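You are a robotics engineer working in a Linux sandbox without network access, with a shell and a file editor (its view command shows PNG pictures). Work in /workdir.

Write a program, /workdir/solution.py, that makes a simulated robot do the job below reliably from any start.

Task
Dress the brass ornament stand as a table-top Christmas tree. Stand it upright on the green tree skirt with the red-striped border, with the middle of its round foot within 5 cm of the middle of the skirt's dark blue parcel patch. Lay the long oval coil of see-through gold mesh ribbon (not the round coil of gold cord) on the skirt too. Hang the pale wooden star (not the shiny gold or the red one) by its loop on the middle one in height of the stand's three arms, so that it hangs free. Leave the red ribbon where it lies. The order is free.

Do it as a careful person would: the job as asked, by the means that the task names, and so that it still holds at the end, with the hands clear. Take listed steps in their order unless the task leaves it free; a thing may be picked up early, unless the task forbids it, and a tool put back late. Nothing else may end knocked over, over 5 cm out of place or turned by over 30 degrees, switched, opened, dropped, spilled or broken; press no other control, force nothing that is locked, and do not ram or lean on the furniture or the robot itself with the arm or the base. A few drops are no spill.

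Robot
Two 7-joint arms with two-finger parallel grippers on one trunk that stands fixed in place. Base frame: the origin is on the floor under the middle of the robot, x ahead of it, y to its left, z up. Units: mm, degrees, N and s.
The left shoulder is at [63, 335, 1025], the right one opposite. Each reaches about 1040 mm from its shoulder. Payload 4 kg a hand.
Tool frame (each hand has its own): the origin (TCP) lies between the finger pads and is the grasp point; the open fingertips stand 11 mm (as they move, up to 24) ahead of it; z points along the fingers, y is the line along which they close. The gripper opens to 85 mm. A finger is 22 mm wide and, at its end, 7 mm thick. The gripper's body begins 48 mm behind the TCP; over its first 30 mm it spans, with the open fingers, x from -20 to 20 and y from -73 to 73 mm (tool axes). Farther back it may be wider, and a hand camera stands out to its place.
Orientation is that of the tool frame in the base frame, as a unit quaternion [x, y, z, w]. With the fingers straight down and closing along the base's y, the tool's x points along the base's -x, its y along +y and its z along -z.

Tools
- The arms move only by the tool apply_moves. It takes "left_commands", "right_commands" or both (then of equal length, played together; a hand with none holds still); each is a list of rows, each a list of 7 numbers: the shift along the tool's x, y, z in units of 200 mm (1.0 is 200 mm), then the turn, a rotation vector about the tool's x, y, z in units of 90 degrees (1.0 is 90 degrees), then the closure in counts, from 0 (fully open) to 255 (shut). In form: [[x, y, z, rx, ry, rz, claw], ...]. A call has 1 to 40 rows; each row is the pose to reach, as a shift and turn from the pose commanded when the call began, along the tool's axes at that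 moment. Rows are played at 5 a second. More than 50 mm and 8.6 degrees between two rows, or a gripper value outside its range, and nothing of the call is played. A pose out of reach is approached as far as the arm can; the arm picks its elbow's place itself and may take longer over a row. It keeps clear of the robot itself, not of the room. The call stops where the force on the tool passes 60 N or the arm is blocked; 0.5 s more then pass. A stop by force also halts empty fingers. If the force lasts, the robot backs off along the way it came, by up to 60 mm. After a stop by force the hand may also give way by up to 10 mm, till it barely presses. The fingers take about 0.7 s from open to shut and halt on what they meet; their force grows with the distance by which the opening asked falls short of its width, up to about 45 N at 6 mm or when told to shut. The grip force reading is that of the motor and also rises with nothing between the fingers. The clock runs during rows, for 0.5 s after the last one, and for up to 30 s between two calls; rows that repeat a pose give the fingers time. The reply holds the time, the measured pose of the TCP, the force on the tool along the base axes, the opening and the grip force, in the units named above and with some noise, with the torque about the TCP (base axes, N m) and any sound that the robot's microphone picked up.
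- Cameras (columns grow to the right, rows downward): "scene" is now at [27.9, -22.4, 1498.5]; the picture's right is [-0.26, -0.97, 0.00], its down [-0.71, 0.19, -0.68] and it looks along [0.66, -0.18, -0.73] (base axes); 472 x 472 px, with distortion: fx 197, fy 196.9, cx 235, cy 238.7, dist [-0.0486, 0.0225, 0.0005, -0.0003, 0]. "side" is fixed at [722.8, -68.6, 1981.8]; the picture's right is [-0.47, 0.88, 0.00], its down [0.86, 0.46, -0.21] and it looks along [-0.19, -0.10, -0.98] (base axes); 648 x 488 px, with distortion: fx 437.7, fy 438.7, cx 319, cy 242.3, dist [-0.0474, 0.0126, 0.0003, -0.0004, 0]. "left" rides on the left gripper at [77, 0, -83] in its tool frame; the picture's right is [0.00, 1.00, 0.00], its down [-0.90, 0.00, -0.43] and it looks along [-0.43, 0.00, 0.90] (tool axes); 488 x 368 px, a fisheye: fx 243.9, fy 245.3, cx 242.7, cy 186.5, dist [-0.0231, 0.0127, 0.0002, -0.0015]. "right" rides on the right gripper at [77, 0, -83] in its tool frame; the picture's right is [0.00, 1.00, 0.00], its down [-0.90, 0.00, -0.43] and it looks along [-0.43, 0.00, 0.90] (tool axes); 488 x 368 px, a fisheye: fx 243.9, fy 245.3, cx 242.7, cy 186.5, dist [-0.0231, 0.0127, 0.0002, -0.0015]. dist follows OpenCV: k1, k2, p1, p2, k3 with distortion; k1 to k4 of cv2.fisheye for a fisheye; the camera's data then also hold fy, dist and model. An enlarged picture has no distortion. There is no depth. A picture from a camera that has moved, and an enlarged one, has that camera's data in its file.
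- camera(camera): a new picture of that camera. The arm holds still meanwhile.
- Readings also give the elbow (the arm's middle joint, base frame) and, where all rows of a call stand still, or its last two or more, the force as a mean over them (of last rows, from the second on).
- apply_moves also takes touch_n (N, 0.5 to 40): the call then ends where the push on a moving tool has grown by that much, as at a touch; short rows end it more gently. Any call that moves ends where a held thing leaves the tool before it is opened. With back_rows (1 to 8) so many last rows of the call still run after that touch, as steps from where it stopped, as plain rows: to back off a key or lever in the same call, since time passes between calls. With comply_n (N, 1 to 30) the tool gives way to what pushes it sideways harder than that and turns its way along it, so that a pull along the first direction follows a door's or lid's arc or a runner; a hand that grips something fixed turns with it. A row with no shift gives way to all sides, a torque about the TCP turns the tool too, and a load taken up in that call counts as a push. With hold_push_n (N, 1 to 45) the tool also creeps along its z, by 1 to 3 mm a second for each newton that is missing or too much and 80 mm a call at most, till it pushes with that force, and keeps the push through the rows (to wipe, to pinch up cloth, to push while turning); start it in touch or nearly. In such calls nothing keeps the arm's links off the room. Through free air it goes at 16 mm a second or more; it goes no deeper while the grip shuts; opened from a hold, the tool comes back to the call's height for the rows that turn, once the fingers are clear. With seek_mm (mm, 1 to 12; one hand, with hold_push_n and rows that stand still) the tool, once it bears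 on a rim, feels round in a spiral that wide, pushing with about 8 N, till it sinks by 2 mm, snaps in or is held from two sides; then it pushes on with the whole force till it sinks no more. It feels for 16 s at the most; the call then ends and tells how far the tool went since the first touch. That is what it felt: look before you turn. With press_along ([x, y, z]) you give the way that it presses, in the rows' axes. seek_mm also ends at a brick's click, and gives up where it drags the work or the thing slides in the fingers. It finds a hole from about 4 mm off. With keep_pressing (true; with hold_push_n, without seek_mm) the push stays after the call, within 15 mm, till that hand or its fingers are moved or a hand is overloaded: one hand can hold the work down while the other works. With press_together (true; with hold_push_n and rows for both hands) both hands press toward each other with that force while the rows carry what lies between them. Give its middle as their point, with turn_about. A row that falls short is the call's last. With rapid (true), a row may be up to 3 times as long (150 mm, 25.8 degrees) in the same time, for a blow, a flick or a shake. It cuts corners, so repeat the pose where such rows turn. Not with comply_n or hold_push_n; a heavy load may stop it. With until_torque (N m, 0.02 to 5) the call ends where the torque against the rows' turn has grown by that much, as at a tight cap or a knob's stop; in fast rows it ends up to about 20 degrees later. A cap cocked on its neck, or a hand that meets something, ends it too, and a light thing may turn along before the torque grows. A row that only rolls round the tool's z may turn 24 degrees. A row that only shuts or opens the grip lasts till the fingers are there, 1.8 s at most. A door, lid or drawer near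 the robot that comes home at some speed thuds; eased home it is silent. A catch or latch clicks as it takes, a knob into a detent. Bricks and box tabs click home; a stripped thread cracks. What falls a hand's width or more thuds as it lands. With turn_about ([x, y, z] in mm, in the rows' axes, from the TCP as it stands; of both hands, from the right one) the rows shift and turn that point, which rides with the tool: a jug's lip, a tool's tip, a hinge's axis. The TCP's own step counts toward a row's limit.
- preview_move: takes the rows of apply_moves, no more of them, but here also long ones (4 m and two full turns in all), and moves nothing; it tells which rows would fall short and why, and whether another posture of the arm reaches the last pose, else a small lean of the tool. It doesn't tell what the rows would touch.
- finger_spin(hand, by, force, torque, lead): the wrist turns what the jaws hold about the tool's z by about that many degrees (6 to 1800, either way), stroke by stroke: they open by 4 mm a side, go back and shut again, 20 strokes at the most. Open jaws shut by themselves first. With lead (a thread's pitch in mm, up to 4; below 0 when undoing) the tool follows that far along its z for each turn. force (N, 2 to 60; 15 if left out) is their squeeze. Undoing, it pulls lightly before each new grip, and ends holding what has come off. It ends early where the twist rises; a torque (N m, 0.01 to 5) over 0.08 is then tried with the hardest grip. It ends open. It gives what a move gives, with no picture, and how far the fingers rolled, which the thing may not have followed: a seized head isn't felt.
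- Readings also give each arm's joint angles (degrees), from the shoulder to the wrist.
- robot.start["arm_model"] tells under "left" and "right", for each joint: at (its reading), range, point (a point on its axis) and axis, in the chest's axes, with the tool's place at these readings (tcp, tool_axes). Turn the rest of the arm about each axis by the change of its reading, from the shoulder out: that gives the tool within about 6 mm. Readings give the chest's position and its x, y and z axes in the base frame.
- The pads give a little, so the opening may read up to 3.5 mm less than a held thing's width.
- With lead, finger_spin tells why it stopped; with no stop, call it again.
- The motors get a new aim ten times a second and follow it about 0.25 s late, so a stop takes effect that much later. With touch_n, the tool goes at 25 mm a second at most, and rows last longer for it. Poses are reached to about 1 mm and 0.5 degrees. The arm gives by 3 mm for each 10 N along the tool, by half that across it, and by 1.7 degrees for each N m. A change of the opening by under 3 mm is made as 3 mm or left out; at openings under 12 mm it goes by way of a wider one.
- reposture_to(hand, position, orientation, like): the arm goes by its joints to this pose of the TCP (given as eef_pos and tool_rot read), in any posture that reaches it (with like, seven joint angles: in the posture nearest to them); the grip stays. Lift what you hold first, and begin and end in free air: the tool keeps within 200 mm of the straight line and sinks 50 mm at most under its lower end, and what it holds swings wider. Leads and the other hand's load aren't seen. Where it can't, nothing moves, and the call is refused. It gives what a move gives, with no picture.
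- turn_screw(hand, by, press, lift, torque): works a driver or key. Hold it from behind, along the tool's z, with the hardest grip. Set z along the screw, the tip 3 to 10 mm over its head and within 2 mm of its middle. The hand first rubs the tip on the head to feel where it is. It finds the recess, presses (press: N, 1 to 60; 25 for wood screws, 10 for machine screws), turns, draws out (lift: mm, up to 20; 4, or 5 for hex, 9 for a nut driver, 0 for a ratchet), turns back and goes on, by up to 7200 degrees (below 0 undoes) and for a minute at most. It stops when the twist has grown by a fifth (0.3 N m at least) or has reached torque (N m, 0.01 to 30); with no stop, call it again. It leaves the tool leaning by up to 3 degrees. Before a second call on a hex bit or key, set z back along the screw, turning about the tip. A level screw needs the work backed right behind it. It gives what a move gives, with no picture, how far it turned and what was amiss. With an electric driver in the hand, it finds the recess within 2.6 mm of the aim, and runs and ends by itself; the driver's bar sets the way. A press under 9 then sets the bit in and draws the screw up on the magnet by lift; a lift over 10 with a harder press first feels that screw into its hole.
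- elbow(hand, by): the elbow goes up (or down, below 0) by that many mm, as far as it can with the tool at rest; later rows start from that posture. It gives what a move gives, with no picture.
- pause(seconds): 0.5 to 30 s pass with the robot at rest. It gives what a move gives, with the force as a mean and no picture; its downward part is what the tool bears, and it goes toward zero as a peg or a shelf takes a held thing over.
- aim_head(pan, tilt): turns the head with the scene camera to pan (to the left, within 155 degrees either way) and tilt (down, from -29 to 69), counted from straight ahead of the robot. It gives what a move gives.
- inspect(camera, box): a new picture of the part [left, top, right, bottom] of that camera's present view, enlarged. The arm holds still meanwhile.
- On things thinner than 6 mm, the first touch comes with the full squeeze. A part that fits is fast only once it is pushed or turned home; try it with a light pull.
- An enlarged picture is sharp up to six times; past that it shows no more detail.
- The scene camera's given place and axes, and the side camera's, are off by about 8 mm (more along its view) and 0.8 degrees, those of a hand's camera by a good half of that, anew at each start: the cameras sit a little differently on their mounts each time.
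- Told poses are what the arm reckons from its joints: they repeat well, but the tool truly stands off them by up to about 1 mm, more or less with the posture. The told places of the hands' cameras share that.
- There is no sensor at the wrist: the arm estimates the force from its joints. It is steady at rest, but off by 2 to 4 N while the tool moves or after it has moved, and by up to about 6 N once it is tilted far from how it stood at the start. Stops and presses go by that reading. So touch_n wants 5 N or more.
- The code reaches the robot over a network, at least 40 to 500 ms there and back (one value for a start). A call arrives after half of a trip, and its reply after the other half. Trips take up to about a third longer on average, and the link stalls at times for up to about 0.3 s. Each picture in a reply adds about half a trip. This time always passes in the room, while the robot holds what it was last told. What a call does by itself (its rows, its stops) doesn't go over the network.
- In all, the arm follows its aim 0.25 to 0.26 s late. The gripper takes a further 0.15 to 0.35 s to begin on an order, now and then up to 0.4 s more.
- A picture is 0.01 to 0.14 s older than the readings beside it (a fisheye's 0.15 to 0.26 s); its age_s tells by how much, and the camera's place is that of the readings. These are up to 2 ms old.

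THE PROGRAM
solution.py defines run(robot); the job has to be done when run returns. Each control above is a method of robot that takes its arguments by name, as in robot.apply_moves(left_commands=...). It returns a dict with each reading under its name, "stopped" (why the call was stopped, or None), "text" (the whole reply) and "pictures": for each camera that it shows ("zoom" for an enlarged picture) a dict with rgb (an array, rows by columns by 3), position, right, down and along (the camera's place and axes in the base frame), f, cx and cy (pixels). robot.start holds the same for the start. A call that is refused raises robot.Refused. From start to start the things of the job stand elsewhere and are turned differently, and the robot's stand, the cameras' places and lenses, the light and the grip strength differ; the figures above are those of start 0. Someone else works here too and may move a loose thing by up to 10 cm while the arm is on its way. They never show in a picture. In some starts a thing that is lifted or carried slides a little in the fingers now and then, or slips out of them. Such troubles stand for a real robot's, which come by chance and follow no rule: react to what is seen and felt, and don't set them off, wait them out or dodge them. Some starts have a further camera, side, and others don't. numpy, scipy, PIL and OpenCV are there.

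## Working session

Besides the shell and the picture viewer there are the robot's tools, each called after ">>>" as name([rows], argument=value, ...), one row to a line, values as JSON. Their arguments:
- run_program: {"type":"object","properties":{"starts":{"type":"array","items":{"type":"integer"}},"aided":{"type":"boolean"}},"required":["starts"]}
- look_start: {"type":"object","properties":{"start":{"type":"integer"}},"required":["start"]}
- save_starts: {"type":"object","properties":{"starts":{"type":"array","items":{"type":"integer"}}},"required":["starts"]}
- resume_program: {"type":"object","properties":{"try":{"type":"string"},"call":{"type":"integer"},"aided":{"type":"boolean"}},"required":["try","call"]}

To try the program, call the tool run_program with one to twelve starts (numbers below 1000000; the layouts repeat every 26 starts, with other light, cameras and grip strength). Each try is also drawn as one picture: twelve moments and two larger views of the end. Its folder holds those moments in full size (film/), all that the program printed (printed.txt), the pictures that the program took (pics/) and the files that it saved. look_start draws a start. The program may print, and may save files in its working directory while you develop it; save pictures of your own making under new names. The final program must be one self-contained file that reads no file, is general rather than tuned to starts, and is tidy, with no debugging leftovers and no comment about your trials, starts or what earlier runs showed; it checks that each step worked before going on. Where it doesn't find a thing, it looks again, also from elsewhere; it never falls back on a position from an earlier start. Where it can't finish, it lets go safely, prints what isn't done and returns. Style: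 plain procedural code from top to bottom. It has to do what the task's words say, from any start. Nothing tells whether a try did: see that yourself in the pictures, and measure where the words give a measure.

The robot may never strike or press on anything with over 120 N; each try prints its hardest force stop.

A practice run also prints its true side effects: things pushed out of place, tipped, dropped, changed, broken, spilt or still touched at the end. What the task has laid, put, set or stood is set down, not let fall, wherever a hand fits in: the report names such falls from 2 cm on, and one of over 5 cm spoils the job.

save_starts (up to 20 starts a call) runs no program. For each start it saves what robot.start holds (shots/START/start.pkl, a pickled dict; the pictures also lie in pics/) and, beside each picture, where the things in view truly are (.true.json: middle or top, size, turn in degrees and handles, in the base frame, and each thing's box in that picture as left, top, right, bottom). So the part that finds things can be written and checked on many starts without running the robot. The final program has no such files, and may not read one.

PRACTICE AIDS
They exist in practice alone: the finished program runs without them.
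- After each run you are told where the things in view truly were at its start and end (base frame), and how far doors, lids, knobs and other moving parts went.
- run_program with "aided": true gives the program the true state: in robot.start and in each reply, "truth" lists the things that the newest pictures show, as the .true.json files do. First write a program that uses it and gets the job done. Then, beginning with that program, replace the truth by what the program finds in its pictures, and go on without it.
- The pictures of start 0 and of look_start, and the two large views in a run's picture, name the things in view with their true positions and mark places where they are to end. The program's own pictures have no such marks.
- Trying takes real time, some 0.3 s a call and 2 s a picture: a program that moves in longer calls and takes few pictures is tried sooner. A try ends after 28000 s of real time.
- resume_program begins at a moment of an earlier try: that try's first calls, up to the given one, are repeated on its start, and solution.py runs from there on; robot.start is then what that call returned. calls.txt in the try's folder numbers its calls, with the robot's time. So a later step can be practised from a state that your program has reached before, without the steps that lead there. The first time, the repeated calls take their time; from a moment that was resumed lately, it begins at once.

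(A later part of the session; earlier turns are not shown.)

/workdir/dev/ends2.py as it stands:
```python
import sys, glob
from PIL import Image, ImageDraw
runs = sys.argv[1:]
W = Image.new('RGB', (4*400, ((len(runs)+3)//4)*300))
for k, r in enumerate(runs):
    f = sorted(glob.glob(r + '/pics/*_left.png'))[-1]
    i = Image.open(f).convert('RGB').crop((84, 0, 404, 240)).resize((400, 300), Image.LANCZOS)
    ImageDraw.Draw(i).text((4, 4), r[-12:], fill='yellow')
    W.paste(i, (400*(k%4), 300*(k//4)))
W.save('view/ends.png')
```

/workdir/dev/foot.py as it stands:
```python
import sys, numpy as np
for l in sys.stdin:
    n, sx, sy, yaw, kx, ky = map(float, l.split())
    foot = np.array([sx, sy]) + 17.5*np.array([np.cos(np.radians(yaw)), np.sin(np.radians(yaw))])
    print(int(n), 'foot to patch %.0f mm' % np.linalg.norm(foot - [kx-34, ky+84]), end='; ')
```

View /workdir/view/ends.png

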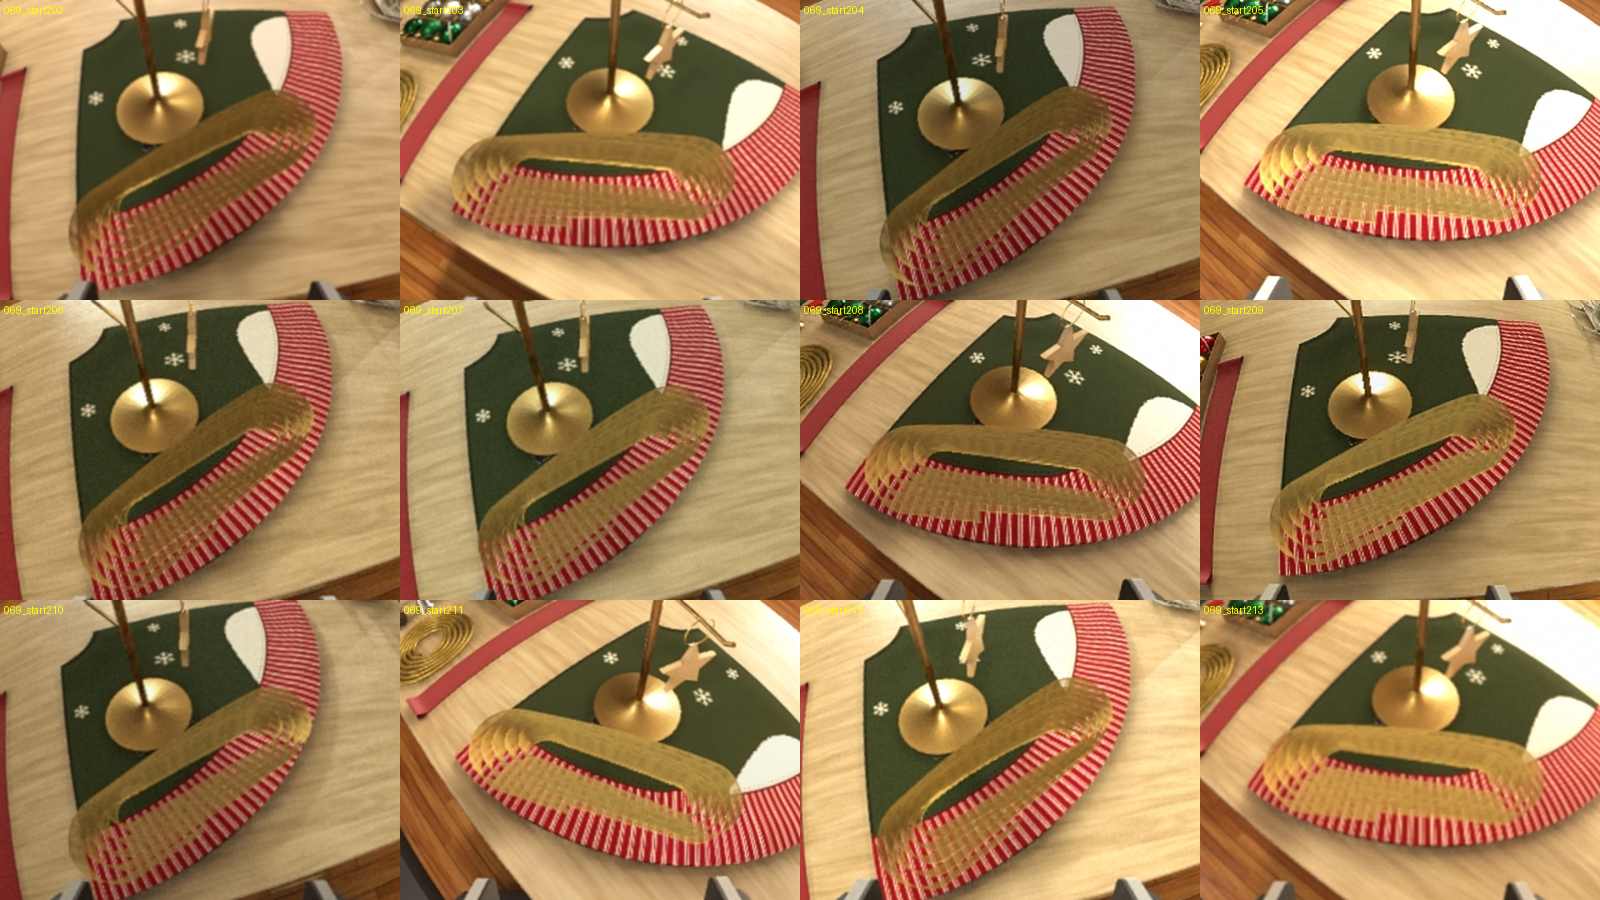

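>>> run_program(starts=[214,215,216,217,218,219,220,221,222,223,224,225])

```text
start 214: the program ran to its end; ended at 348 s after 180 calls; force stops 0; side effects: none; picture: runs/070_start214/film.png
truly, at the start (base frame, mm): brass ornament stand middle [527.0, -433.0, 952.0], turned 60.0 degrees; tree skirt middle [776.0, 65.0, 766.0], its own corners [[629.0, -86.0, 771.0], [630.0, -86.0, 776.0], [629.0, -86.0, 762.0], [629.0, -86.0, 767.0]], 26% lying open; gold wired mesh ribbon middle [758.0, 381.0, 792.0], its own corners [[620.0, 375.0, 760.0], [620.0, 375.0, 823.0], [781.0, 442.0, 823.0], [781.0, 442.0, 760.0]], 14% lying open; wooden star ornament middle [480.0, -103.0, 764.0], turned 180.0 degrees; middle arm of the stand top [466.0, -412.0, 1022.0], turned -95.0 degrees
truly, at the end (base frame, mm): brass ornament stand middle [763.0, 147.0, 962.0], turned 139.0 degrees; tree skirt middle [776.0, 65.0, 766.0], its own corners [[629.0, -86.0, 771.0], [630.0, -86.0, 776.0], [629.0, -86.0, 762.0], [629.0, -86.0, 767.0]], 26% lying open; gold wired mesh ribbon middle [600.0, 113.0, 807.0], its own corners [[647.0, -19.0, 775.0], [656.0, -16.0, 837.0], [527.0, 112.0, 841.0], [531.0, 114.0, 778.0]], 15% lying open; wooden star ornament middle [730.0, 89.0, 978.0], turned -16.0 degrees; middle arm of the stand top [731.0, 91.0, 1032.0], turned -16.0 degrees; gold cord garland middle [564.0, 647.0, 765.0]; red ribbon middle [696.0, 481.0, 762.0], its own corners [[925.0, 512.0, 767.0], [925.0, 449.0, 767.0], [463.0, 449.0, 762.0], [463.0, 512.0, 762.0]], 38% lying open
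truly, parts that move: right back drawer slides from 0 (shut) to 320 (open) mm: 0 at the start, 0 to 0 on the way, 0 at the end; middle back drawer slides from 0 (shut) to 320 (open) mm: 0 at the start, 0 to 0 on the way, 0 at the end

start 215: the program ran to its end; ended at 396 s after 178 calls; force stops 0; side effects: none; picture: runs/070_start215/film.png
truly, at the start (base frame, mm): brass ornament stand middle [660.0, -374.0, 952.0], turned -6.0 degrees; tree skirt middle [726.0, 65.0, 766.0], its own corners [[579.0, -86.0, 771.0], [580.0, -86.0, 776.0], [579.0, -86.0, 762.0], [579.0, -86.0, 767.0]], 26% lying open; gold wired mesh ribbon middle [708.0, 381.0, 792.0], its own corners [[570.0, 375.0, 760.0], [570.0, 375.0, 823.0], [731.0, 442.0, 823.0], [731.0, 442.0, 760.0]], 14% lying open; wooden star ornament middle [430.0, -103.0, 764.0], turned 180.0 degrees; middle arm of the stand top [655.0, -309.0, 1022.0], turned -161.0 degrees
truly, at the end (base frame, mm): brass ornament stand middle [711.0, 150.0, 962.0], turned 135.0 degrees; tree skirt middle [726.0, 65.0, 766.0], its own corners [[579.0, -86.0, 771.0], [580.0, -86.0, 776.0], [579.0, -86.0, 762.0], [579.0, -86.0, 767.0]], 26% lying open; gold wired mesh ribbon middle [553.0, 118.0, 806.0], its own corners [[610.0, -10.0, 772.0], [612.0, -9.0, 835.0], [472.0, 113.0, 841.0], [474.0, 114.0, 778.0]], 15% lying open; wooden star ornament middle [674.0, 97.0, 978.0], turned -18.0 degrees; middle arm of the stand top [674.0, 97.0, 1032.0], turned -20.0 degrees; gold cord garland middle [514.0, 647.0, 765.0]; red ribbon middle [646.0, 481.0, 762.0], its own corners [[875.0, 512.0, 767.0], [875.0, 449.0, 767.0], [413.0, 449.0, 762.0], [413.0, 512.0, 762.0]], 38% lying open
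truly, parts that move: right back drawer slides from 0 (shut) to 320 (open) mm: 0 at the start, 0 to 0 on the way, 0 at the end; middle back drawer slides from 0 (shut) to 320 (open) mm: 0 at the start, 0 to 0 on the way, 0 at the end

start 216: the program ran to its end; ended at 415 s after 232 calls; force stops 0; side effects: none; picture: runs/070_start216/film.png
truly, at the start (base frame, mm): brass ornament stand middle [619.0, -361.0, 952.0], turned -66.0 degrees; tree skirt middle [726.0, 65.0, 766.0], its own corners [[579.0, -86.0, 771.0], [580.0, -86.0, 776.0], [579.0, -86.0, 762.0], [579.0, -86.0, 767.0]], 26% lying open; gold wired mesh ribbon middle [708.0, 381.0, 792.0], its own corners [[570.0, 375.0, 760.0], [570.0, 375.0, 823.0], [731.0, 442.0, 823.0], [731.0, 442.0, 760.0]], 14% lying open; wooden star ornament middle [430.0, -103.0, 764.0], turned 180.0 degrees; middle arm of the stand top [671.0, -324.0, 1022.0], turned 139.0 degrees
truly, at the end (base frame, mm): brass ornament stand middle [716.0, 151.0, 962.0], turned 147.0 degrees; tree skirt middle [726.0, 65.0, 766.0], its own corners [[579.0, -86.0, 771.0], [580.0, -86.0, 776.0], [579.0, -86.0, 762.0], [579.0, -86.0, 767.0]], 26% lying open; gold wired mesh ribbon middle [566.0, 96.0, 806.0], its own corners [[635.0, -27.0, 771.0], [635.0, -27.0, 834.0], [490.0, 81.0, 841.0], [486.0, 81.0, 778.0]], 16% lying open; wooden star ornament middle [693.0, 94.0, 978.0], turned -8.0 degrees; middle arm of the stand top [692.0, 91.0, 1032.0], turned -8.0 degrees; gold cord garland middle [514.0, 647.0, 765.0]; red ribbon middle [646.0, 481.0, 762.0], its own corners [[875.0, 512.0, 767.0], [875.0, 449.0, 767.0], [413.0, 449.0, 762.0], [413.0, 512.0, 762.0]], 38% lying open
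truly, parts that move: right back drawer slides from 0 (shut) to 320 (open) mm: 0 at the start, 0 to 0 on the way, 0 at the end; middle back drawer slides from 0 (shut) to 320 (open) mm: 0 at the start, 0 to 0 on the way, 0 at the end

start 217: the program ran to its end; ended at 453 s after 222 calls; force stops 0; side effects: none; picture: runs/070_start217/film.png
truly, at the start (base frame, mm): brass ornament stand middle [542.0, -571.0, 952.0], turned -138.0 degrees; tree skirt middle [676.0, -35.0, 766.0], its own corners [[529.0, -186.0, 771.0], [530.0, -186.0, 776.0], [529.0, -186.0, 762.0], [529.0, -186.0, 767.0]], 26% lying open; gold wired mesh ribbon middle [658.0, 281.0, 792.0], its own corners [[520.0, 275.0, 760.0], [520.0, 275.0, 823.0], [681.0, 342.0, 823.0], [681.0, 342.0, 760.0]], 14% lying open; wooden star ornament middle [380.0, -203.0, 764.0], turned 180.0 degrees; middle arm of the stand top [593.0, -610.0, 1022.0], turned 67.0 degrees
truly, at the end (base frame, mm): brass ornament stand middle [674.0, 47.0, 962.0], turned 156.0 degrees; tree skirt middle [676.0, -35.0, 766.0], its own corners [[529.0, -186.0, 771.0], [530.0, -186.0, 776.0], [529.0, -186.0, 762.0], [529.0, -186.0, 767.0]], 26% lying open; gold wired mesh ribbon middle [508.0, 17.0, 806.0], its own corners [[569.0, -112.0, 771.0], [569.0, -112.0, 834.0], [428.0, 10.0, 841.0], [429.0, 11.0, 778.0]], 15% lying open; wooden star ornament middle [659.0, -14.0, 978.0], turned 0.0 degrees; middle arm of the stand top [659.0, -16.0, 1032.0], turned 1.0 degrees; gold cord garland middle [464.0, 547.0, 765.0]; red ribbon middle [596.0, 381.0, 762.0], its own corners [[825.0, 412.0, 767.0], [825.0, 349.0, 767.0], [363.0, 349.0, 762.0], [363.0, 412.0, 762.0]], 38% lying open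; pine cone ornament middle [375.0, 730.0, 810.0], turned -90.0 degrees; pine cone ornament middle [450.0, 730.0, 810.0], turned -90.0 degrees; banded green bauble middle [668.0, 475.0, 798.0], turned -135.0 degrees; matte green bauble middle [668.0, 546.0, 798.0], turned -135.0 degrees; silver bell ornament middle [525.0, 730.0, 806.0], turned -90.0 degrees; shiny green bauble middle [668.0, 616.0, 798.0], turned -135.0 degrees; gold bell ornament middle [600.0, 730.0, 806.0], turned -90.0 degrees; banded silver bauble middle [739.0, 475.0, 798.0], turned -135.0 degrees; matte silver bauble middle [739.0, 546.0, 798.0], turned -135.0 degrees
truly, parts that move: right back drawer slides from 0 (shut) to 320 (open) mm: 0 at the start, 0 to 0 on the way, 0 at the end; middle back drawer slides from 0 (shut) to 320 (open) mm: 0 at the start, 0 to 0 on the way, 0 at the end

start 218: the program ran to its end; ended at 366 s after 206 calls; force stops 0; side effects: none; picture: runs/070_start218/film.png
truly, at the start (base frame, mm): brass ornament stand middle [648.0, -441.0, 952.0], turned -120.0 degrees; tree skirt middle [726.0, 15.0, 766.0], its own corners [[579.0, -136.0, 771.0], [580.0, -136.0, 776.0], [579.0, -136.0, 762.0], [579.0, -136.0, 767.0]], 26% lying open; gold wired mesh ribbon middle [708.0, 331.0, 792.0], its own corners [[570.0, 325.0, 760.0], [570.0, 325.0, 823.0], [731.0, 392.0, 823.0], [731.0, 392.0, 760.0]], 14% lying open; wooden star ornament middle [430.0, -153.0, 764.0], turned 180.0 degrees; middle arm of the stand top [709.0, -463.0, 1022.0], turned 85.0 degrees
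truly, at the end (base frame, mm): brass ornament stand middle [716.0, 96.0, 962.0], turned 143.0 degrees; tree skirt middle [726.0, 15.0, 766.0], its own corners [[579.0, -136.0, 771.0], [580.0, -136.0, 776.0], [579.0, -136.0, 762.0], [579.0, -136.0, 767.0]], 26% lying open; gold wired mesh ribbon middle [558.0, 64.0, 806.0], its own corners [[617.0, -65.0, 772.0], [619.0, -65.0, 834.0], [478.0, 59.0, 841.0], [480.0, 60.0, 778.0]], 15% lying open; wooden star ornament middle [688.0, 38.0, 978.0], turned -12.0 degrees; middle arm of the stand top [688.0, 38.0, 1032.0], turned -12.0 degrees; gold cord garland middle [514.0, 597.0, 765.0]; red ribbon middle [646.0, 431.0, 762.0], its own corners [[875.0, 462.0, 767.0], [875.0, 399.0, 767.0], [413.0, 399.0, 762.0], [413.0, 462.0, 762.0]], 38% lying open
truly, parts that move: right back drawer slides from 0 (shut) to 320 (open) mm: 0 at the start, 0 to 0 on the way, 0 at the end; middle back drawer slides from 0 (shut) to 320 (open) mm: 0 at the start, 0 to 0 on the way, 0 at the end

start 219: the program ran to its end; ended at 353 s after 184 calls; force stops 0; side effects: none; picture: runs/070_start219/film.png
truly, at the start (base frame, mm): brass ornament stand middle [511.0, -528.0, 952.0], turned -155.0 degrees; tree skirt middle [776.0, -35.0, 766.0], its own corners [[629.0, -186.0, 771.0], [630.0, -186.0, 776.0], [629.0, -186.0, 762.0], [629.0, -186.0, 767.0]], 26% lying open; gold wired mesh ribbon middle [758.0, 281.0, 792.0], its own corners [[620.0, 275.0, 760.0], [620.0, 275.0, 823.0], [781.0, 342.0, 823.0], [781.0, 342.0, 760.0]], 14% lying open; wooden star ornament middle [480.0, -203.0, 764.0], turned 180.0 degrees; middle arm of the stand top [548.0, -581.0, 1022.0], turned 50.0 degrees
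truly, at the end (base frame, mm): brass ornament stand middle [779.0, 53.0, 962.0], turned 150.0 degrees; tree skirt middle [776.0, -35.0, 766.0], its own corners [[629.0, -186.0, 771.0], [630.0, -186.0, 776.0], [629.0, -186.0, 762.0], [629.0, -186.0, 767.0]], 26% lying open; gold wired mesh ribbon middle [615.0, 24.0, 806.0], its own corners [[643.0, -112.0, 774.0], [652.0, -111.0, 837.0], [546.0, 33.0, 839.0], [548.0, 34.0, 776.0]], 15% lying open; wooden star ornament middle [757.0, -7.0, 978.0], turned -4.0 degrees; middle arm of the stand top [757.0, -8.0, 1032.0], turned -5.0 degrees; gold cord garland middle [564.0, 547.0, 765.0]; red ribbon middle [696.0, 381.0, 762.0], its own corners [[925.0, 412.0, 767.0], [925.0, 349.0, 767.0], [463.0, 349.0, 762.0], [463.0, 412.0, 762.0]], 38% lying open
truly, parts that move: right back drawer slides from 0 (shut) to 320 (open) mm: 0 at the start, 0 to 0 on the way, 0 at the end; middle back drawer slides from 0 (shut) to 320 (open) mm: 0 at the start, 0 to 0 on the way, 0 at the end

start 220: the program ran to its end; ended at 360 s after 186 calls; force stops 0; side effects: none; picture: runs/070_start220/film.png
truly, at the start (base frame, mm): brass ornament stand middle [569.0, -385.0, 952.0], turned 129.0 degrees; tree skirt middle [726.0, 65.0, 766.0], its own corners [[579.0, -86.0, 771.0], [580.0, -86.0, 776.0], [579.0, -86.0, 762.0], [579.0, -86.0, 767.0]], 26% lying open; gold wired mesh ribbon middle [708.0, 381.0, 792.0], its own corners [[570.0, 375.0, 760.0], [570.0, 375.0, 823.0], [731.0, 442.0, 823.0], [731.0, 442.0, 760.0]], 14% lying open; wooden star ornament middle [430.0, -103.0, 764.0], turned 180.0 degrees; middle arm of the stand top [527.0, -434.0, 1022.0], turned -26.0 degrees
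truly, at the end (base frame, mm): brass ornament stand middle [720.0, 147.0, 962.0], turned 143.0 degrees; tree skirt middle [726.0, 65.0, 766.0], its own corners [[579.0, -86.0, 771.0], [580.0, -86.0, 776.0], [579.0, -86.0, 762.0], [579.0, -86.0, 767.0]], 26% lying open; gold wired mesh ribbon middle [574.0, 89.0, 806.0], its own corners [[644.0, -34.0, 771.0], [644.0, -35.0, 834.0], [501.0, 75.0, 841.0], [497.0, 75.0, 778.0]], 16% lying open; wooden star ornament middle [692.0, 91.0, 978.0], turned -6.0 degrees; middle arm of the stand top [692.0, 90.0, 1032.0], turned -12.0 degrees; gold cord garland middle [514.0, 647.0, 765.0]; red ribbon middle [646.0, 481.0, 762.0], its own corners [[875.0, 512.0, 767.0], [875.0, 449.0, 767.0], [413.0, 449.0, 762.0], [413.0, 512.0, 762.0]], 38% lying open
truly, parts that move: right back drawer slides from 0 (shut) to 320 (open) mm: 0 at the start, 0 to 0 on the way, 0 at the end; middle back drawer slides from 0 (shut) to 320 (open) mm: 0 at the start, 0 to 0 on the way, 0 at the end

start 221: the program ran to its end; ended at 487 s after 239 calls; force stops 0; side effects: none; picture: runs/070_start221/film.png
truly, at the start (base frame, mm): brass ornament stand middle [791.0, -424.0, 952.0], turned -66.0 degrees; tree skirt middle [776.0, 15.0, 766.0], its own corners [[629.0, -136.0, 771.0], [630.0, -136.0, 776.0], [629.0, -136.0, 762.0], [629.0, -136.0, 767.0]], 26% lying open; gold wired mesh ribbon middle [758.0, 331.0, 792.0], its own corners [[620.0, 325.0, 760.0], [620.0, 325.0, 823.0], [781.0, 392.0, 823.0], [781.0, 392.0, 760.0]], 14% lying open; wooden star ornament middle [480.0, -153.0, 764.0], turned 180.0 degrees; middle arm of the stand top [843.0, -387.0, 1022.0], turned 139.0 degrees
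truly, at the end (base frame, mm): brass ornament stand middle [770.0, 104.0, 962.0], turned 137.0 degrees; tree skirt middle [776.0, 15.0, 766.0], its own corners [[629.0, -136.0, 771.0], [630.0, -136.0, 776.0], [629.0, -136.0, 762.0], [629.0, -136.0, 767.0]], 26% lying open; gold wired mesh ribbon middle [604.0, 61.0, 807.0], its own corners [[635.0, -74.0, 777.0], [640.0, -72.0, 840.0], [538.0, 56.0, 841.0], [540.0, 58.0, 778.0]], 14% lying open; wooden star ornament middle [736.0, 49.0, 978.0], turned -23.0 degrees; middle arm of the stand top [736.0, 49.0, 1032.0], turned -18.0 degrees; gold cord garland middle [564.0, 597.0, 765.0]; red ribbon middle [696.0, 431.0, 762.0], its own corners [[925.0, 462.0, 767.0], [925.0, 399.0, 767.0], [463.0, 399.0, 762.0], [463.0, 462.0, 762.0]], 38% lying open
truly, parts that move: right back drawer slides from 0 (shut) to 320 (open) mm: 0 at the start, 0 to 0 on the way, 0 at the end; middle back drawer slides from 0 (shut) to 320 (open) mm: 0 at the start, 0 to 0 on the way, 0 at the end

start 222: the program ran to its end; ended at 358 s after 184 calls; force stops 0; side effects: none; picture: runs/070_start222/film.png
truly, at the start (base frame, mm): brass ornament stand middle [556.0, -444.0, 952.0], turned 68.0 degrees; tree skirt middle [676.0, 65.0, 766.0], its own corners [[529.0, -86.0, 771.0], [530.0, -86.0, 776.0], [529.0, -86.0, 762.0], [529.0, -86.0, 767.0]], 26% lying open; gold wired mesh ribbon middle [658.0, 381.0, 792.0], its own corners [[520.0, 375.0, 760.0], [520.0, 375.0, 823.0], [681.0, 442.0, 823.0], [681.0, 442.0, 760.0]], 14% lying open; wooden star ornament middle [380.0, -103.0, 764.0], turned 180.0 degrees; middle arm of the stand top [493.0, -432.0, 1022.0], turned -87.0 degrees
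truly, at the end (base frame, mm): brass ornament stand middle [671.0, 149.0, 962.0], turned 148.0 degrees; tree skirt middle [676.0, 65.0, 766.0], its own corners [[529.0, -86.0, 771.0], [530.0, -86.0, 776.0], [529.0, -86.0, 762.0], [529.0, -86.0, 767.0]], 26% lying open; gold wired mesh ribbon middle [523.0, 102.0, 805.0], its own corners [[594.0, -20.0, 771.0], [594.0, -20.0, 834.0], [445.0, 88.0, 841.0], [444.0, 90.0, 778.0]], 15% lying open; wooden star ornament middle [647.0, 86.0, 978.0], turned -10.0 degrees; middle arm of the stand top [648.0, 89.0, 1032.0], turned -7.0 degrees; gold cord garland middle [464.0, 647.0, 765.0]; red ribbon middle [596.0, 481.0, 762.0], its own corners [[825.0, 512.0, 767.0], [825.0, 449.0, 767.0], [363.0, 449.0, 762.0], [363.0, 512.0, 762.0]], 38% lying open; pine cone ornament middle [375.0, 830.0, 810.0], turned -90.0 degrees; pine cone ornament middle [450.0, 830.0, 810.0], turned -90.0 degrees; banded green bauble middle [668.0, 575.0, 798.0], turned -135.0 degrees; matte green bauble middle [668.0, 646.0, 798.0], turned -135.0 degrees; silver bell ornament middle [525.0, 830.0, 806.0], turned -90.0 degrees
truly, parts that move: right back drawer slides from 0 (shut) to 320 (open) mm: 0 at the start, 0 to 0 on the way, 0 at the end; middle back drawer slides from 0 (shut) to 320 (open) mm: 0 at the start, 0 to 0 on the way, 0 at the end

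start 223: the program ran to its end; ended at 344 s after 184 calls; force stops 0; side effects: none; picture: runs/070_start223/film.png
truly, at the start (base frame, mm): brass ornament stand middle [617.0, -411.0, 952.0], turned 24.0 degrees; tree skirt middle [676.0, 15.0, 766.0], its own corners [[529.0, -136.0, 771.0], [530.0, -136.0, 776.0], [529.0, -136.0, 762.0], [529.0, -136.0, 767.0]], 26% lying open; gold wired mesh ribbon middle [658.0, 331.0, 792.0], its own corners [[520.0, 325.0, 760.0], [520.0, 325.0, 823.0], [681.0, 392.0, 823.0], [681.0, 392.0, 760.0]], 14% lying open; wooden star ornament middle [380.0, -153.0, 764.0], turned 180.0 degrees; middle arm of the stand top [580.0, -359.0, 1022.0], turned -131.0 degrees
truly, at the end (base frame, mm): brass ornament stand middle [671.0, 97.0, 962.0], turned 145.0 degrees; tree skirt middle [676.0, 15.0, 766.0], its own corners [[529.0, -136.0, 771.0], [530.0, -136.0, 776.0], [529.0, -136.0, 762.0], [529.0, -136.0, 767.0]], 26% lying open; gold wired mesh ribbon middle [515.0, 51.0, 806.0], its own corners [[589.0, -71.0, 771.0], [589.0, -71.0, 834.0], [442.0, 36.0, 841.0], [439.0, 36.0, 778.0]], 16% lying open; wooden star ornament middle [645.0, 41.0, 978.0], turned -10.0 degrees; middle arm of the stand top [644.0, 39.0, 1032.0], turned -10.0 degrees; gold cord garland middle [464.0, 597.0, 765.0]; red ribbon middle [596.0, 431.0, 762.0], its own corners [[825.0, 462.0, 767.0], [825.0, 399.0, 767.0], [363.0, 399.0, 762.0], [363.0, 462.0, 762.0]], 38% lying open; pine cone ornament middle [375.0, 780.0, 810.0], turned -90.0 degrees; pine cone ornament middle [450.0, 780.0, 810.0], turned -90.0 degrees; banded green bauble middle [668.0, 525.0, 798.0], turned -135.0 degrees; matte green bauble middle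 [668.0, 596.0, 798.0], turned -135.0 degrees; silver bell ornament middle [525.0, 780.0, 806.0], turned -90.0 degrees
truly, parts that move: right back drawer slides from 0 (shut) to 320 (open) mm: 0 at the start, 0 to 0 on the way, 0 at the end; middle back drawer slides from 0 (shut) to 320 (open) mm: 0 at the start, 0 to 0 on the way, 0 at the end

start 224: the program ran to its end; ended at 377 s after 207 calls; force stops 0; side effects: none; picture: runs/070_start224/film.png
truly, at the start (base frame, mm): brass ornament stand middle [640.0, -380.0, 952.0], turned -106.0 degrees; tree skirt middle [676.0, 15.0, 766.0], its own corners [[529.0, -136.0, 771.0], [530.0, -136.0, 776.0], [529.0, -136.0, 762.0], [529.0, -136.0, 767.0]], 26% lying open; gold wired mesh ribbon middle [658.0, 331.0, 792.0], its own corners [[520.0, 325.0, 760.0], [520.0, 325.0, 823.0], [681.0, 392.0, 823.0], [681.0, 392.0, 760.0]], 14% lying open; wooden star ornament middle [380.0, -153.0, 764.0], turned 180.0 degrees; middle arm of the stand top [704.0, -386.0, 1022.0], turned 99.0 degrees
truly, at the end (base frame, mm): brass ornament stand middle [675.0, 102.0, 962.0], turned 145.0 degrees; tree skirt middle [676.0, 15.0, 766.0], its own corners [[529.0, -136.0, 771.0], [530.0, -136.0, 776.0], [529.0, -136.0, 762.0], [529.0, -136.0, 767.0]], 26% lying open; gold wired mesh ribbon middle [521.0, 37.0, 806.0], its own corners [[570.0, -92.0, 774.0], [577.0, -90.0, 837.0], [452.0, 25.0, 841.0], [449.0, 24.0, 778.0]], 16% lying open; wooden star ornament middle [648.0, 43.0, 978.0], turned -10.0 degrees; middle arm of the stand top [648.0, 43.0, 1032.0], turned -10.0 degrees; gold cord garland middle [464.0, 597.0, 765.0]; red ribbon middle [596.0, 431.0, 762.0], its own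 corners [[825.0, 462.0, 767.0], [825.0, 399.0, 767.0], [363.0, 399.0, 762.0], [363.0, 462.0, 762.0]], 38% lying open; pine cone ornament middle [375.0, 780.0, 810.0], turned -90.0 degrees; pine cone ornament middle [450.0, 780.0, 810.0], turned -90.0 degrees; banded green bauble middle [668.0, 525.0, 798.0], turned -135.0 degrees; silver bell ornament middle [525.0, 780.0, 806.0], turned -90.0 degrees; matte green bauble middle [668.0, 596.0, 798.0], turned -135.0 degrees; shiny green bauble middle [668.0, 666.0, 798.0], turned -135.0 degrees
truly, parts that move: right back drawer slides from 0 (shut) to 320 (open) mm: 0 at the start, 0 to 0 on the way, 0 at the end; middle back drawer slides from 0 (shut) to 320 (open) mm: 0 at the start, 0 to 0 on the way, 0 at the end

start 225: the program ran to its end; ended at 358 s after 198 calls; force stops 0; side effects: none; picture: runs/070_start225/film.png
truly, at the start (base frame, mm): brass ornament stand middle [729.0, -311.0, 952.0], turned -127.0 degrees; tree skirt middle [776.0, 65.0, 766.0], its own corners [[629.0, -86.0, 771.0], [630.0, -86.0, 776.0], [629.0, -86.0, 762.0], [629.0, -86.0, 767.0]], 26% lying open; gold wired mesh ribbon middle [758.0, 381.0, 792.0], its own corners [[620.0, 375.0, 760.0], [620.0, 375.0, 823.0], [781.0, 442.0, 823.0], [781.0, 442.0, 760.0]], 14% lying open; wooden star ornament middle [480.0, -103.0, 764.0], turned 180.0 degrees; middle arm of the stand top [787.0, -340.0, 1022.0], turned 78.0 degrees
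truly, at the end (base frame, mm): brass ornament stand middle [777.0, 150.0, 962.0], turned 151.0 degrees; tree skirt middle [776.0, 65.0, 766.0], its own corners [[629.0, -86.0, 771.0], [630.0, -86.0, 776.0], [629.0, -86.0, 762.0], [629.0, -86.0, 767.0]], 26% lying open; gold wired mesh ribbon middle [623.0, 105.0, 805.0], its own corners [[682.0, -24.0, 771.0], [682.0, -24.0, 834.0], [554.0, 98.0, 841.0], [555.0, 99.0, 778.0]], 15% lying open; wooden star ornament middle [757.0, 91.0, 978.0], turned -6.0 degrees; middle arm of the stand top [757.0, 89.0, 1032.0], turned -4.0 degrees; gold cord garland middle [564.0, 647.0, 765.0]; red ribbon middle [696.0, 481.0, 762.0], its own corners [[925.0, 512.0, 767.0], [925.0, 449.0, 767.0], [463.0, 449.0, 762.0], [463.0, 512.0, 762.0]], 38% lying open
truly, parts that move: right back drawer slides from 0 (shut) to 320 (open) mm: 0 at the start, 0 to 0 on the way, 0 at the end; middle back drawer slides from 0 (shut) to 320 (open) mm: 0 at the start, 0 to 0 on the way, 0 at the end
```

```bash
cd /workdir && cmp solution.py dev/final_v20.py && echo same; python3 dev/steps.py runs/070_* ; python3 dev/rise.py runs/070_*; echo; python3 dev/ends2.py runs/070_*; cat runs/069_*/printed.txt runs/070_*/printed.txt | head; python3 dev/foot.py <<'E'
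214 763 147 139 776 65
215 711 150 135 726 65
216 716 151 147 726 65
217 674 47 156 676 -35
218 716 96 143 726 15
219 779 53 150 776 -35
220 720 147 143 726 65
221 770 104 137 776 15
222 671 149 148 676 65
223 671 97 145 676 15
224 675 102 145 676 15
225 777 150 151 776 65
E
```

```text
same
070_start214 stand carries 1 star picks 1 RLLR3ggw20RRr3ph4L3R3L 
070_start215 stand carries 1 star picks 1 RLLR3ggw18r5ph4L3R3hL 
070_start216 stand carries 3 star picks 1 RLLR3ggw18RRggw5RRggw3RRrrph4L3R3L 
070_start217 stand carries 2 star picks 1 RLLR3ggw21RRggw4RRrrph4L3R3rL 
070_start218 stand carries 2 star picks 1 RLLR3ggw19RRggw4RRrrph4L3R3L 
070_start219 stand carries 1 star picks 1 RLLR3ggw21RRrrph4L3R4hL 
070_start220 stand carries 1 star picks 1 RLLR3ggw18r5ph4L3R3hL 
070_start221 stand carries 3 star picks 1 RLLR3ggw18rrggw5RRggw4RRr3ph4L3R3hL 
070_start222 stand carries 1 star picks 1 RLLR3ggw19RRrrph4L3R3rL 
070_start223 stand carries 1 star picks 1 RLLR3ggw17r5ph4L3R3rL 
070_start224 stand carries 2 star picks 1 RLLR3ggw17RRggw4RRr3ph4L3R3L 
070_start225 stand carries 2 star picks 1 RLLR3ggw16RRggw4RRr3ph4L3R4hL 
214 [[]] | 215 [[]] | 216 [[], [], []] | 217 [[], []] | 218 [[], []] | 219 [[]] | 220 [[]] | 221 [[], [], []] | 222 [[]] | 223 [[]] | 224 [[], []] | 225 [[], []] | 
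214 foot to patch 12 mm; 215 foot to patch 15 mm; 216 foot to patch 15 mm; 217 foot to patch 17 mm; 218 foot to patch 13 mm; 219 foot to patch 25 mm; 220 foot to patch 16 mm; 221 foot to patch 23 mm; 222 foot to patch 17 mm; 223 foot to patch 17 mm; 224 foot to patch 23 mm; 225 foot to patch 22 mm; 
```

View /workdir/view/ends.png

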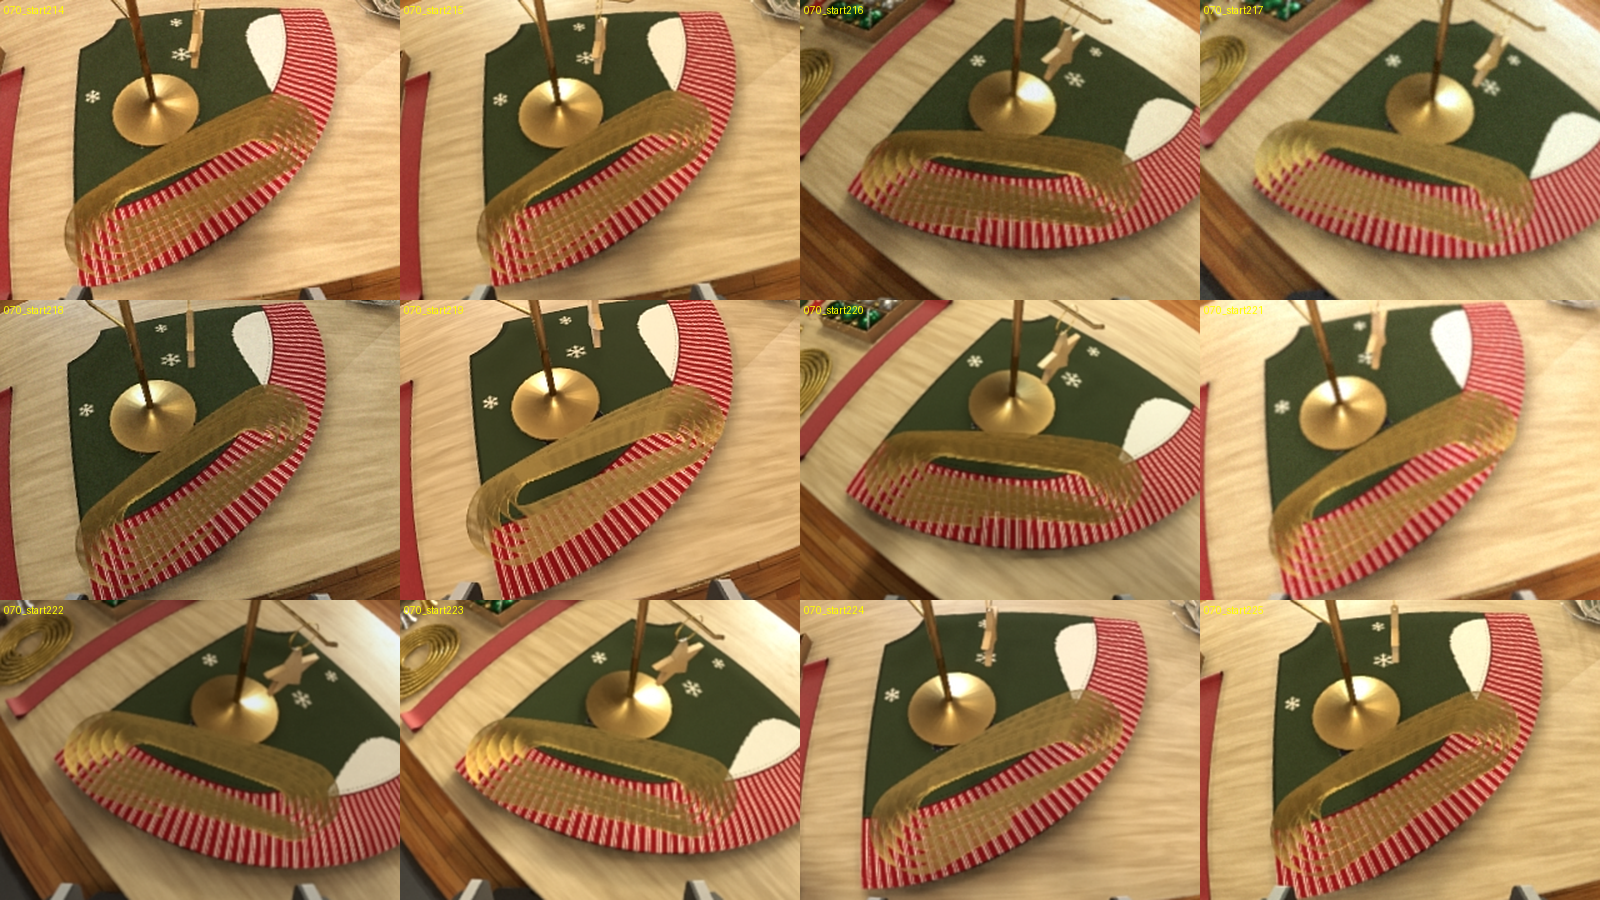

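>>> run_program(starts=[226,227])

```text
start 226: the program ran to its end; ended at 410 s after 173 calls; force stops 0; side effects: none; picture: runs/071_start226/film.png
truly, at the start (base frame, mm): brass ornament stand middle [577.0, -382.0, 952.0], turned 80.0 degrees; tree skirt middle [676.0, -35.0, 766.0], its own corners [[529.0, -186.0, 771.0], [530.0, -186.0, 776.0], [529.0, -186.0, 762.0], [529.0, -186.0, 767.0]], 26% lying open; gold wired mesh ribbon middle [658.0, 281.0, 792.0], its own corners [[520.0, 275.0, 760.0], [520.0, 275.0, 823.0], [681.0, 342.0, 823.0], [681.0, 342.0, 760.0]], 14% lying open; wooden star ornament middle [380.0, -203.0, 764.0], turned 180.0 degrees; middle arm of the stand top [512.0, -384.0, 1022.0], turned -75.0 degrees
truly, at the end (base frame, mm): brass ornament stand middle [673.0, 47.0, 962.0], turned 145.0 degrees; tree skirt middle [676.0, -35.0, 766.0], its own corners [[529.0, -186.0, 771.0], [530.0, -186.0, 776.0], [529.0, -186.0, 762.0], [529.0, -186.0, 767.0]], 26% lying open; gold wired mesh ribbon middle [527.0, -14.0, 806.0], its own corners [[598.0, -138.0, 771.0], [598.0, -138.0, 834.0], [452.0, -29.0, 841.0], [447.0, -30.0, 778.0]], 16% lying open; wooden star ornament middle [646.0, -13.0, 978.0], turned -13.0 degrees; middle arm of the stand top [646.0, -12.0, 1032.0], turned -10.0 degrees; gold cord garland middle [464.0, 547.0, 765.0]; red ribbon middle [596.0, 381.0, 762.0], its own corners [[825.0, 412.0, 767.0], [825.0, 349.0, 767.0], [363.0, 349.0, 762.0], [363.0, 412.0, 762.0]], 38% lying open; pine cone ornament middle [375.0, 730.0, 810.0], turned -90.0 degrees; pine cone ornament middle [450.0, 730.0, 810.0], turned -90.0 degrees; banded green bauble middle [668.0, 475.0, 798.0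], turned -135.0 degrees; matte green bauble middle [668.0, 546.0, 798.0], turned -135.0 degrees; silver bell ornament middle [525.0, 730.0, 806.0], turned -90.0 degrees
truly, parts that move: right back drawer slides from 0 (shut) to 320 (open) mm: 0 at the start, 0 to 0 on the way, 0 at the end; middle back drawer slides from 0 (shut) to 320 (open) mm: 0 at the start, 0 to 0 on the way, 0 at the end

start 227: the program ran to its end; ended at 321 s after 175 calls; force stops 0; side effects: none; picture: runs/071_start227/film.png
truly, at the start (base frame, mm): brass ornament stand middle [559.0, -397.0, 952.0], turned 34.0 degrees; tree skirt middle [776.0, 66.0, 766.0], its own corners [[629.0, -86.0, 771.0], [630.0, -85.0, 776.0], [629.0, -86.0, 762.0], [629.0, -86.0, 767.0]], 26% lying open; gold wired mesh ribbon middle [758.0, 382.0, 792.0], its own corners [[619.0, 375.0, 760.0], [619.0, 375.0, 823.0], [781.0, 442.0, 823.0], [781.0, 442.0, 760.0]], 14% lying open; wooden star ornament middle [480.0, -103.0, 764.0], turned -180.0 degrees; middle arm of the stand top [514.0, -351.0, 1022.0], turned -121.0 degrees
truly, at the end (base frame, mm): brass ornament stand middle [769.0, 149.0, 962.0], turned 141.0 degrees; tree skirt middle [776.0, 66.0, 766.0], its own corners [[629.0, -86.0, 771.0], [630.0, -85.0, 776.0], [629.0, -86.0, 762.0], [629.0, -86.0, 767.0]], 26% lying open; gold wired mesh ribbon middle [613.0, 107.0, 806.0], its own corners [[674.0, -21.0, 771.0], [676.0, -21.0, 834.0], [534.0, 100.0, 841.0], [534.0, 101.0, 778.0]], 15% lying open; wooden star ornament middle [739.0, 94.0, 978.0], turned -13.0 degrees; middle arm of the stand top [739.0, 92.0, 1032.0], turned -14.0 degrees; gold cord garland middle [564.0, 648.0, 765.0];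 red ribbon middle [696.0, 481.0, 762.0], its own corners [[925.0, 512.0, 767.0], [925.0, 449.0, 767.0], [463.0, 450.0, 762.0], [463.0, 512.0, 762.0]], 38% lying open
truly, parts that move: right back drawer slides from 0 (shut) to 320 (open) mm: 0 at the start, 0 to 0 on the way, 0 at the end; middle back drawer slides from 0 (shut) to 320 (open) mm: 0 at the start, 0 to 0 on the way, 0 at the end
```

```bash
cd /workdir && python3 dev/steps.py runs/071_* ; python3 dev/rise.py runs/071_*; echo; python3 dev/ends2.py runs/071_*; cat runs/071_*/printed.txt; python3 dev/foot.py <<'E'
226 673 47 145 676 -35
227 769 149 141 776 66
E
echo; cmp solution.py runs/071_start227/solution.py && echo "solution.py is the tested build"; grep -nE "open\(|pickle|truth|sleep|import " solution.py; grep -n "print(" solution.py
```

```text
071_start226 stand carries 1 star picks 1 RLLR3ggw15RRrrph4L3R3rL 
071_start227 stand carries 1 star picks 1 RLLR3ggw19RRrrph4L3R3L 
[ 2.4  0.  -0.5 -0.3 -0.4 -0.6 -0.4 -0.7 -0.1 -0.8 -0.3 -0.6 -0.9 -0.6] [-0.3  0.8  0.8  1.1  1.3  1.4  1.4  1.7  1.9  1.8  2.3  2.4  2.8  3.3]
226 [[]] | [ 2.3 -0.3 -0.5 -0.4 -0.6 -0.4 -0.6 -0.4 -0.7 -0.9 -0.6 -0.9 -1.  -1.1
 -1.1 -1.2 -1.  -0.8] [-0.1  0.8  1.   0.9  1.   1.   1.1  1.4  1.5  1.8  1.8  2.1  2.3  2.5
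  2.9  3.2  3.5  3.8]
227 [[]] | 
226 foot to patch 19 mm; 227 foot to patch 17 mm; 
solution.py is the tested build
9:import cv2
10:import numpy as np
11:from scipy.spatial.transform import Rotation, Slerp
1283:        print("The robot refused a call:", refusal)
1288:            print("Not done:", step)
```

View /workdir/view/ends.png

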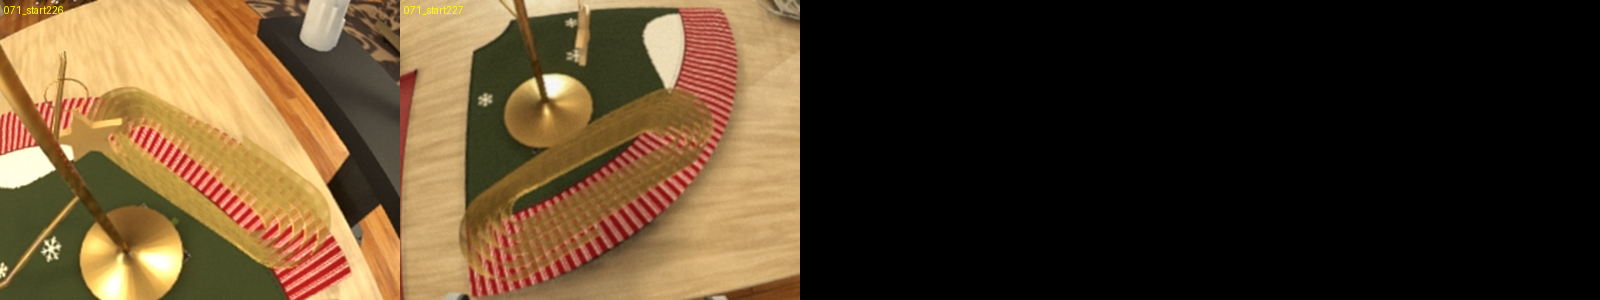

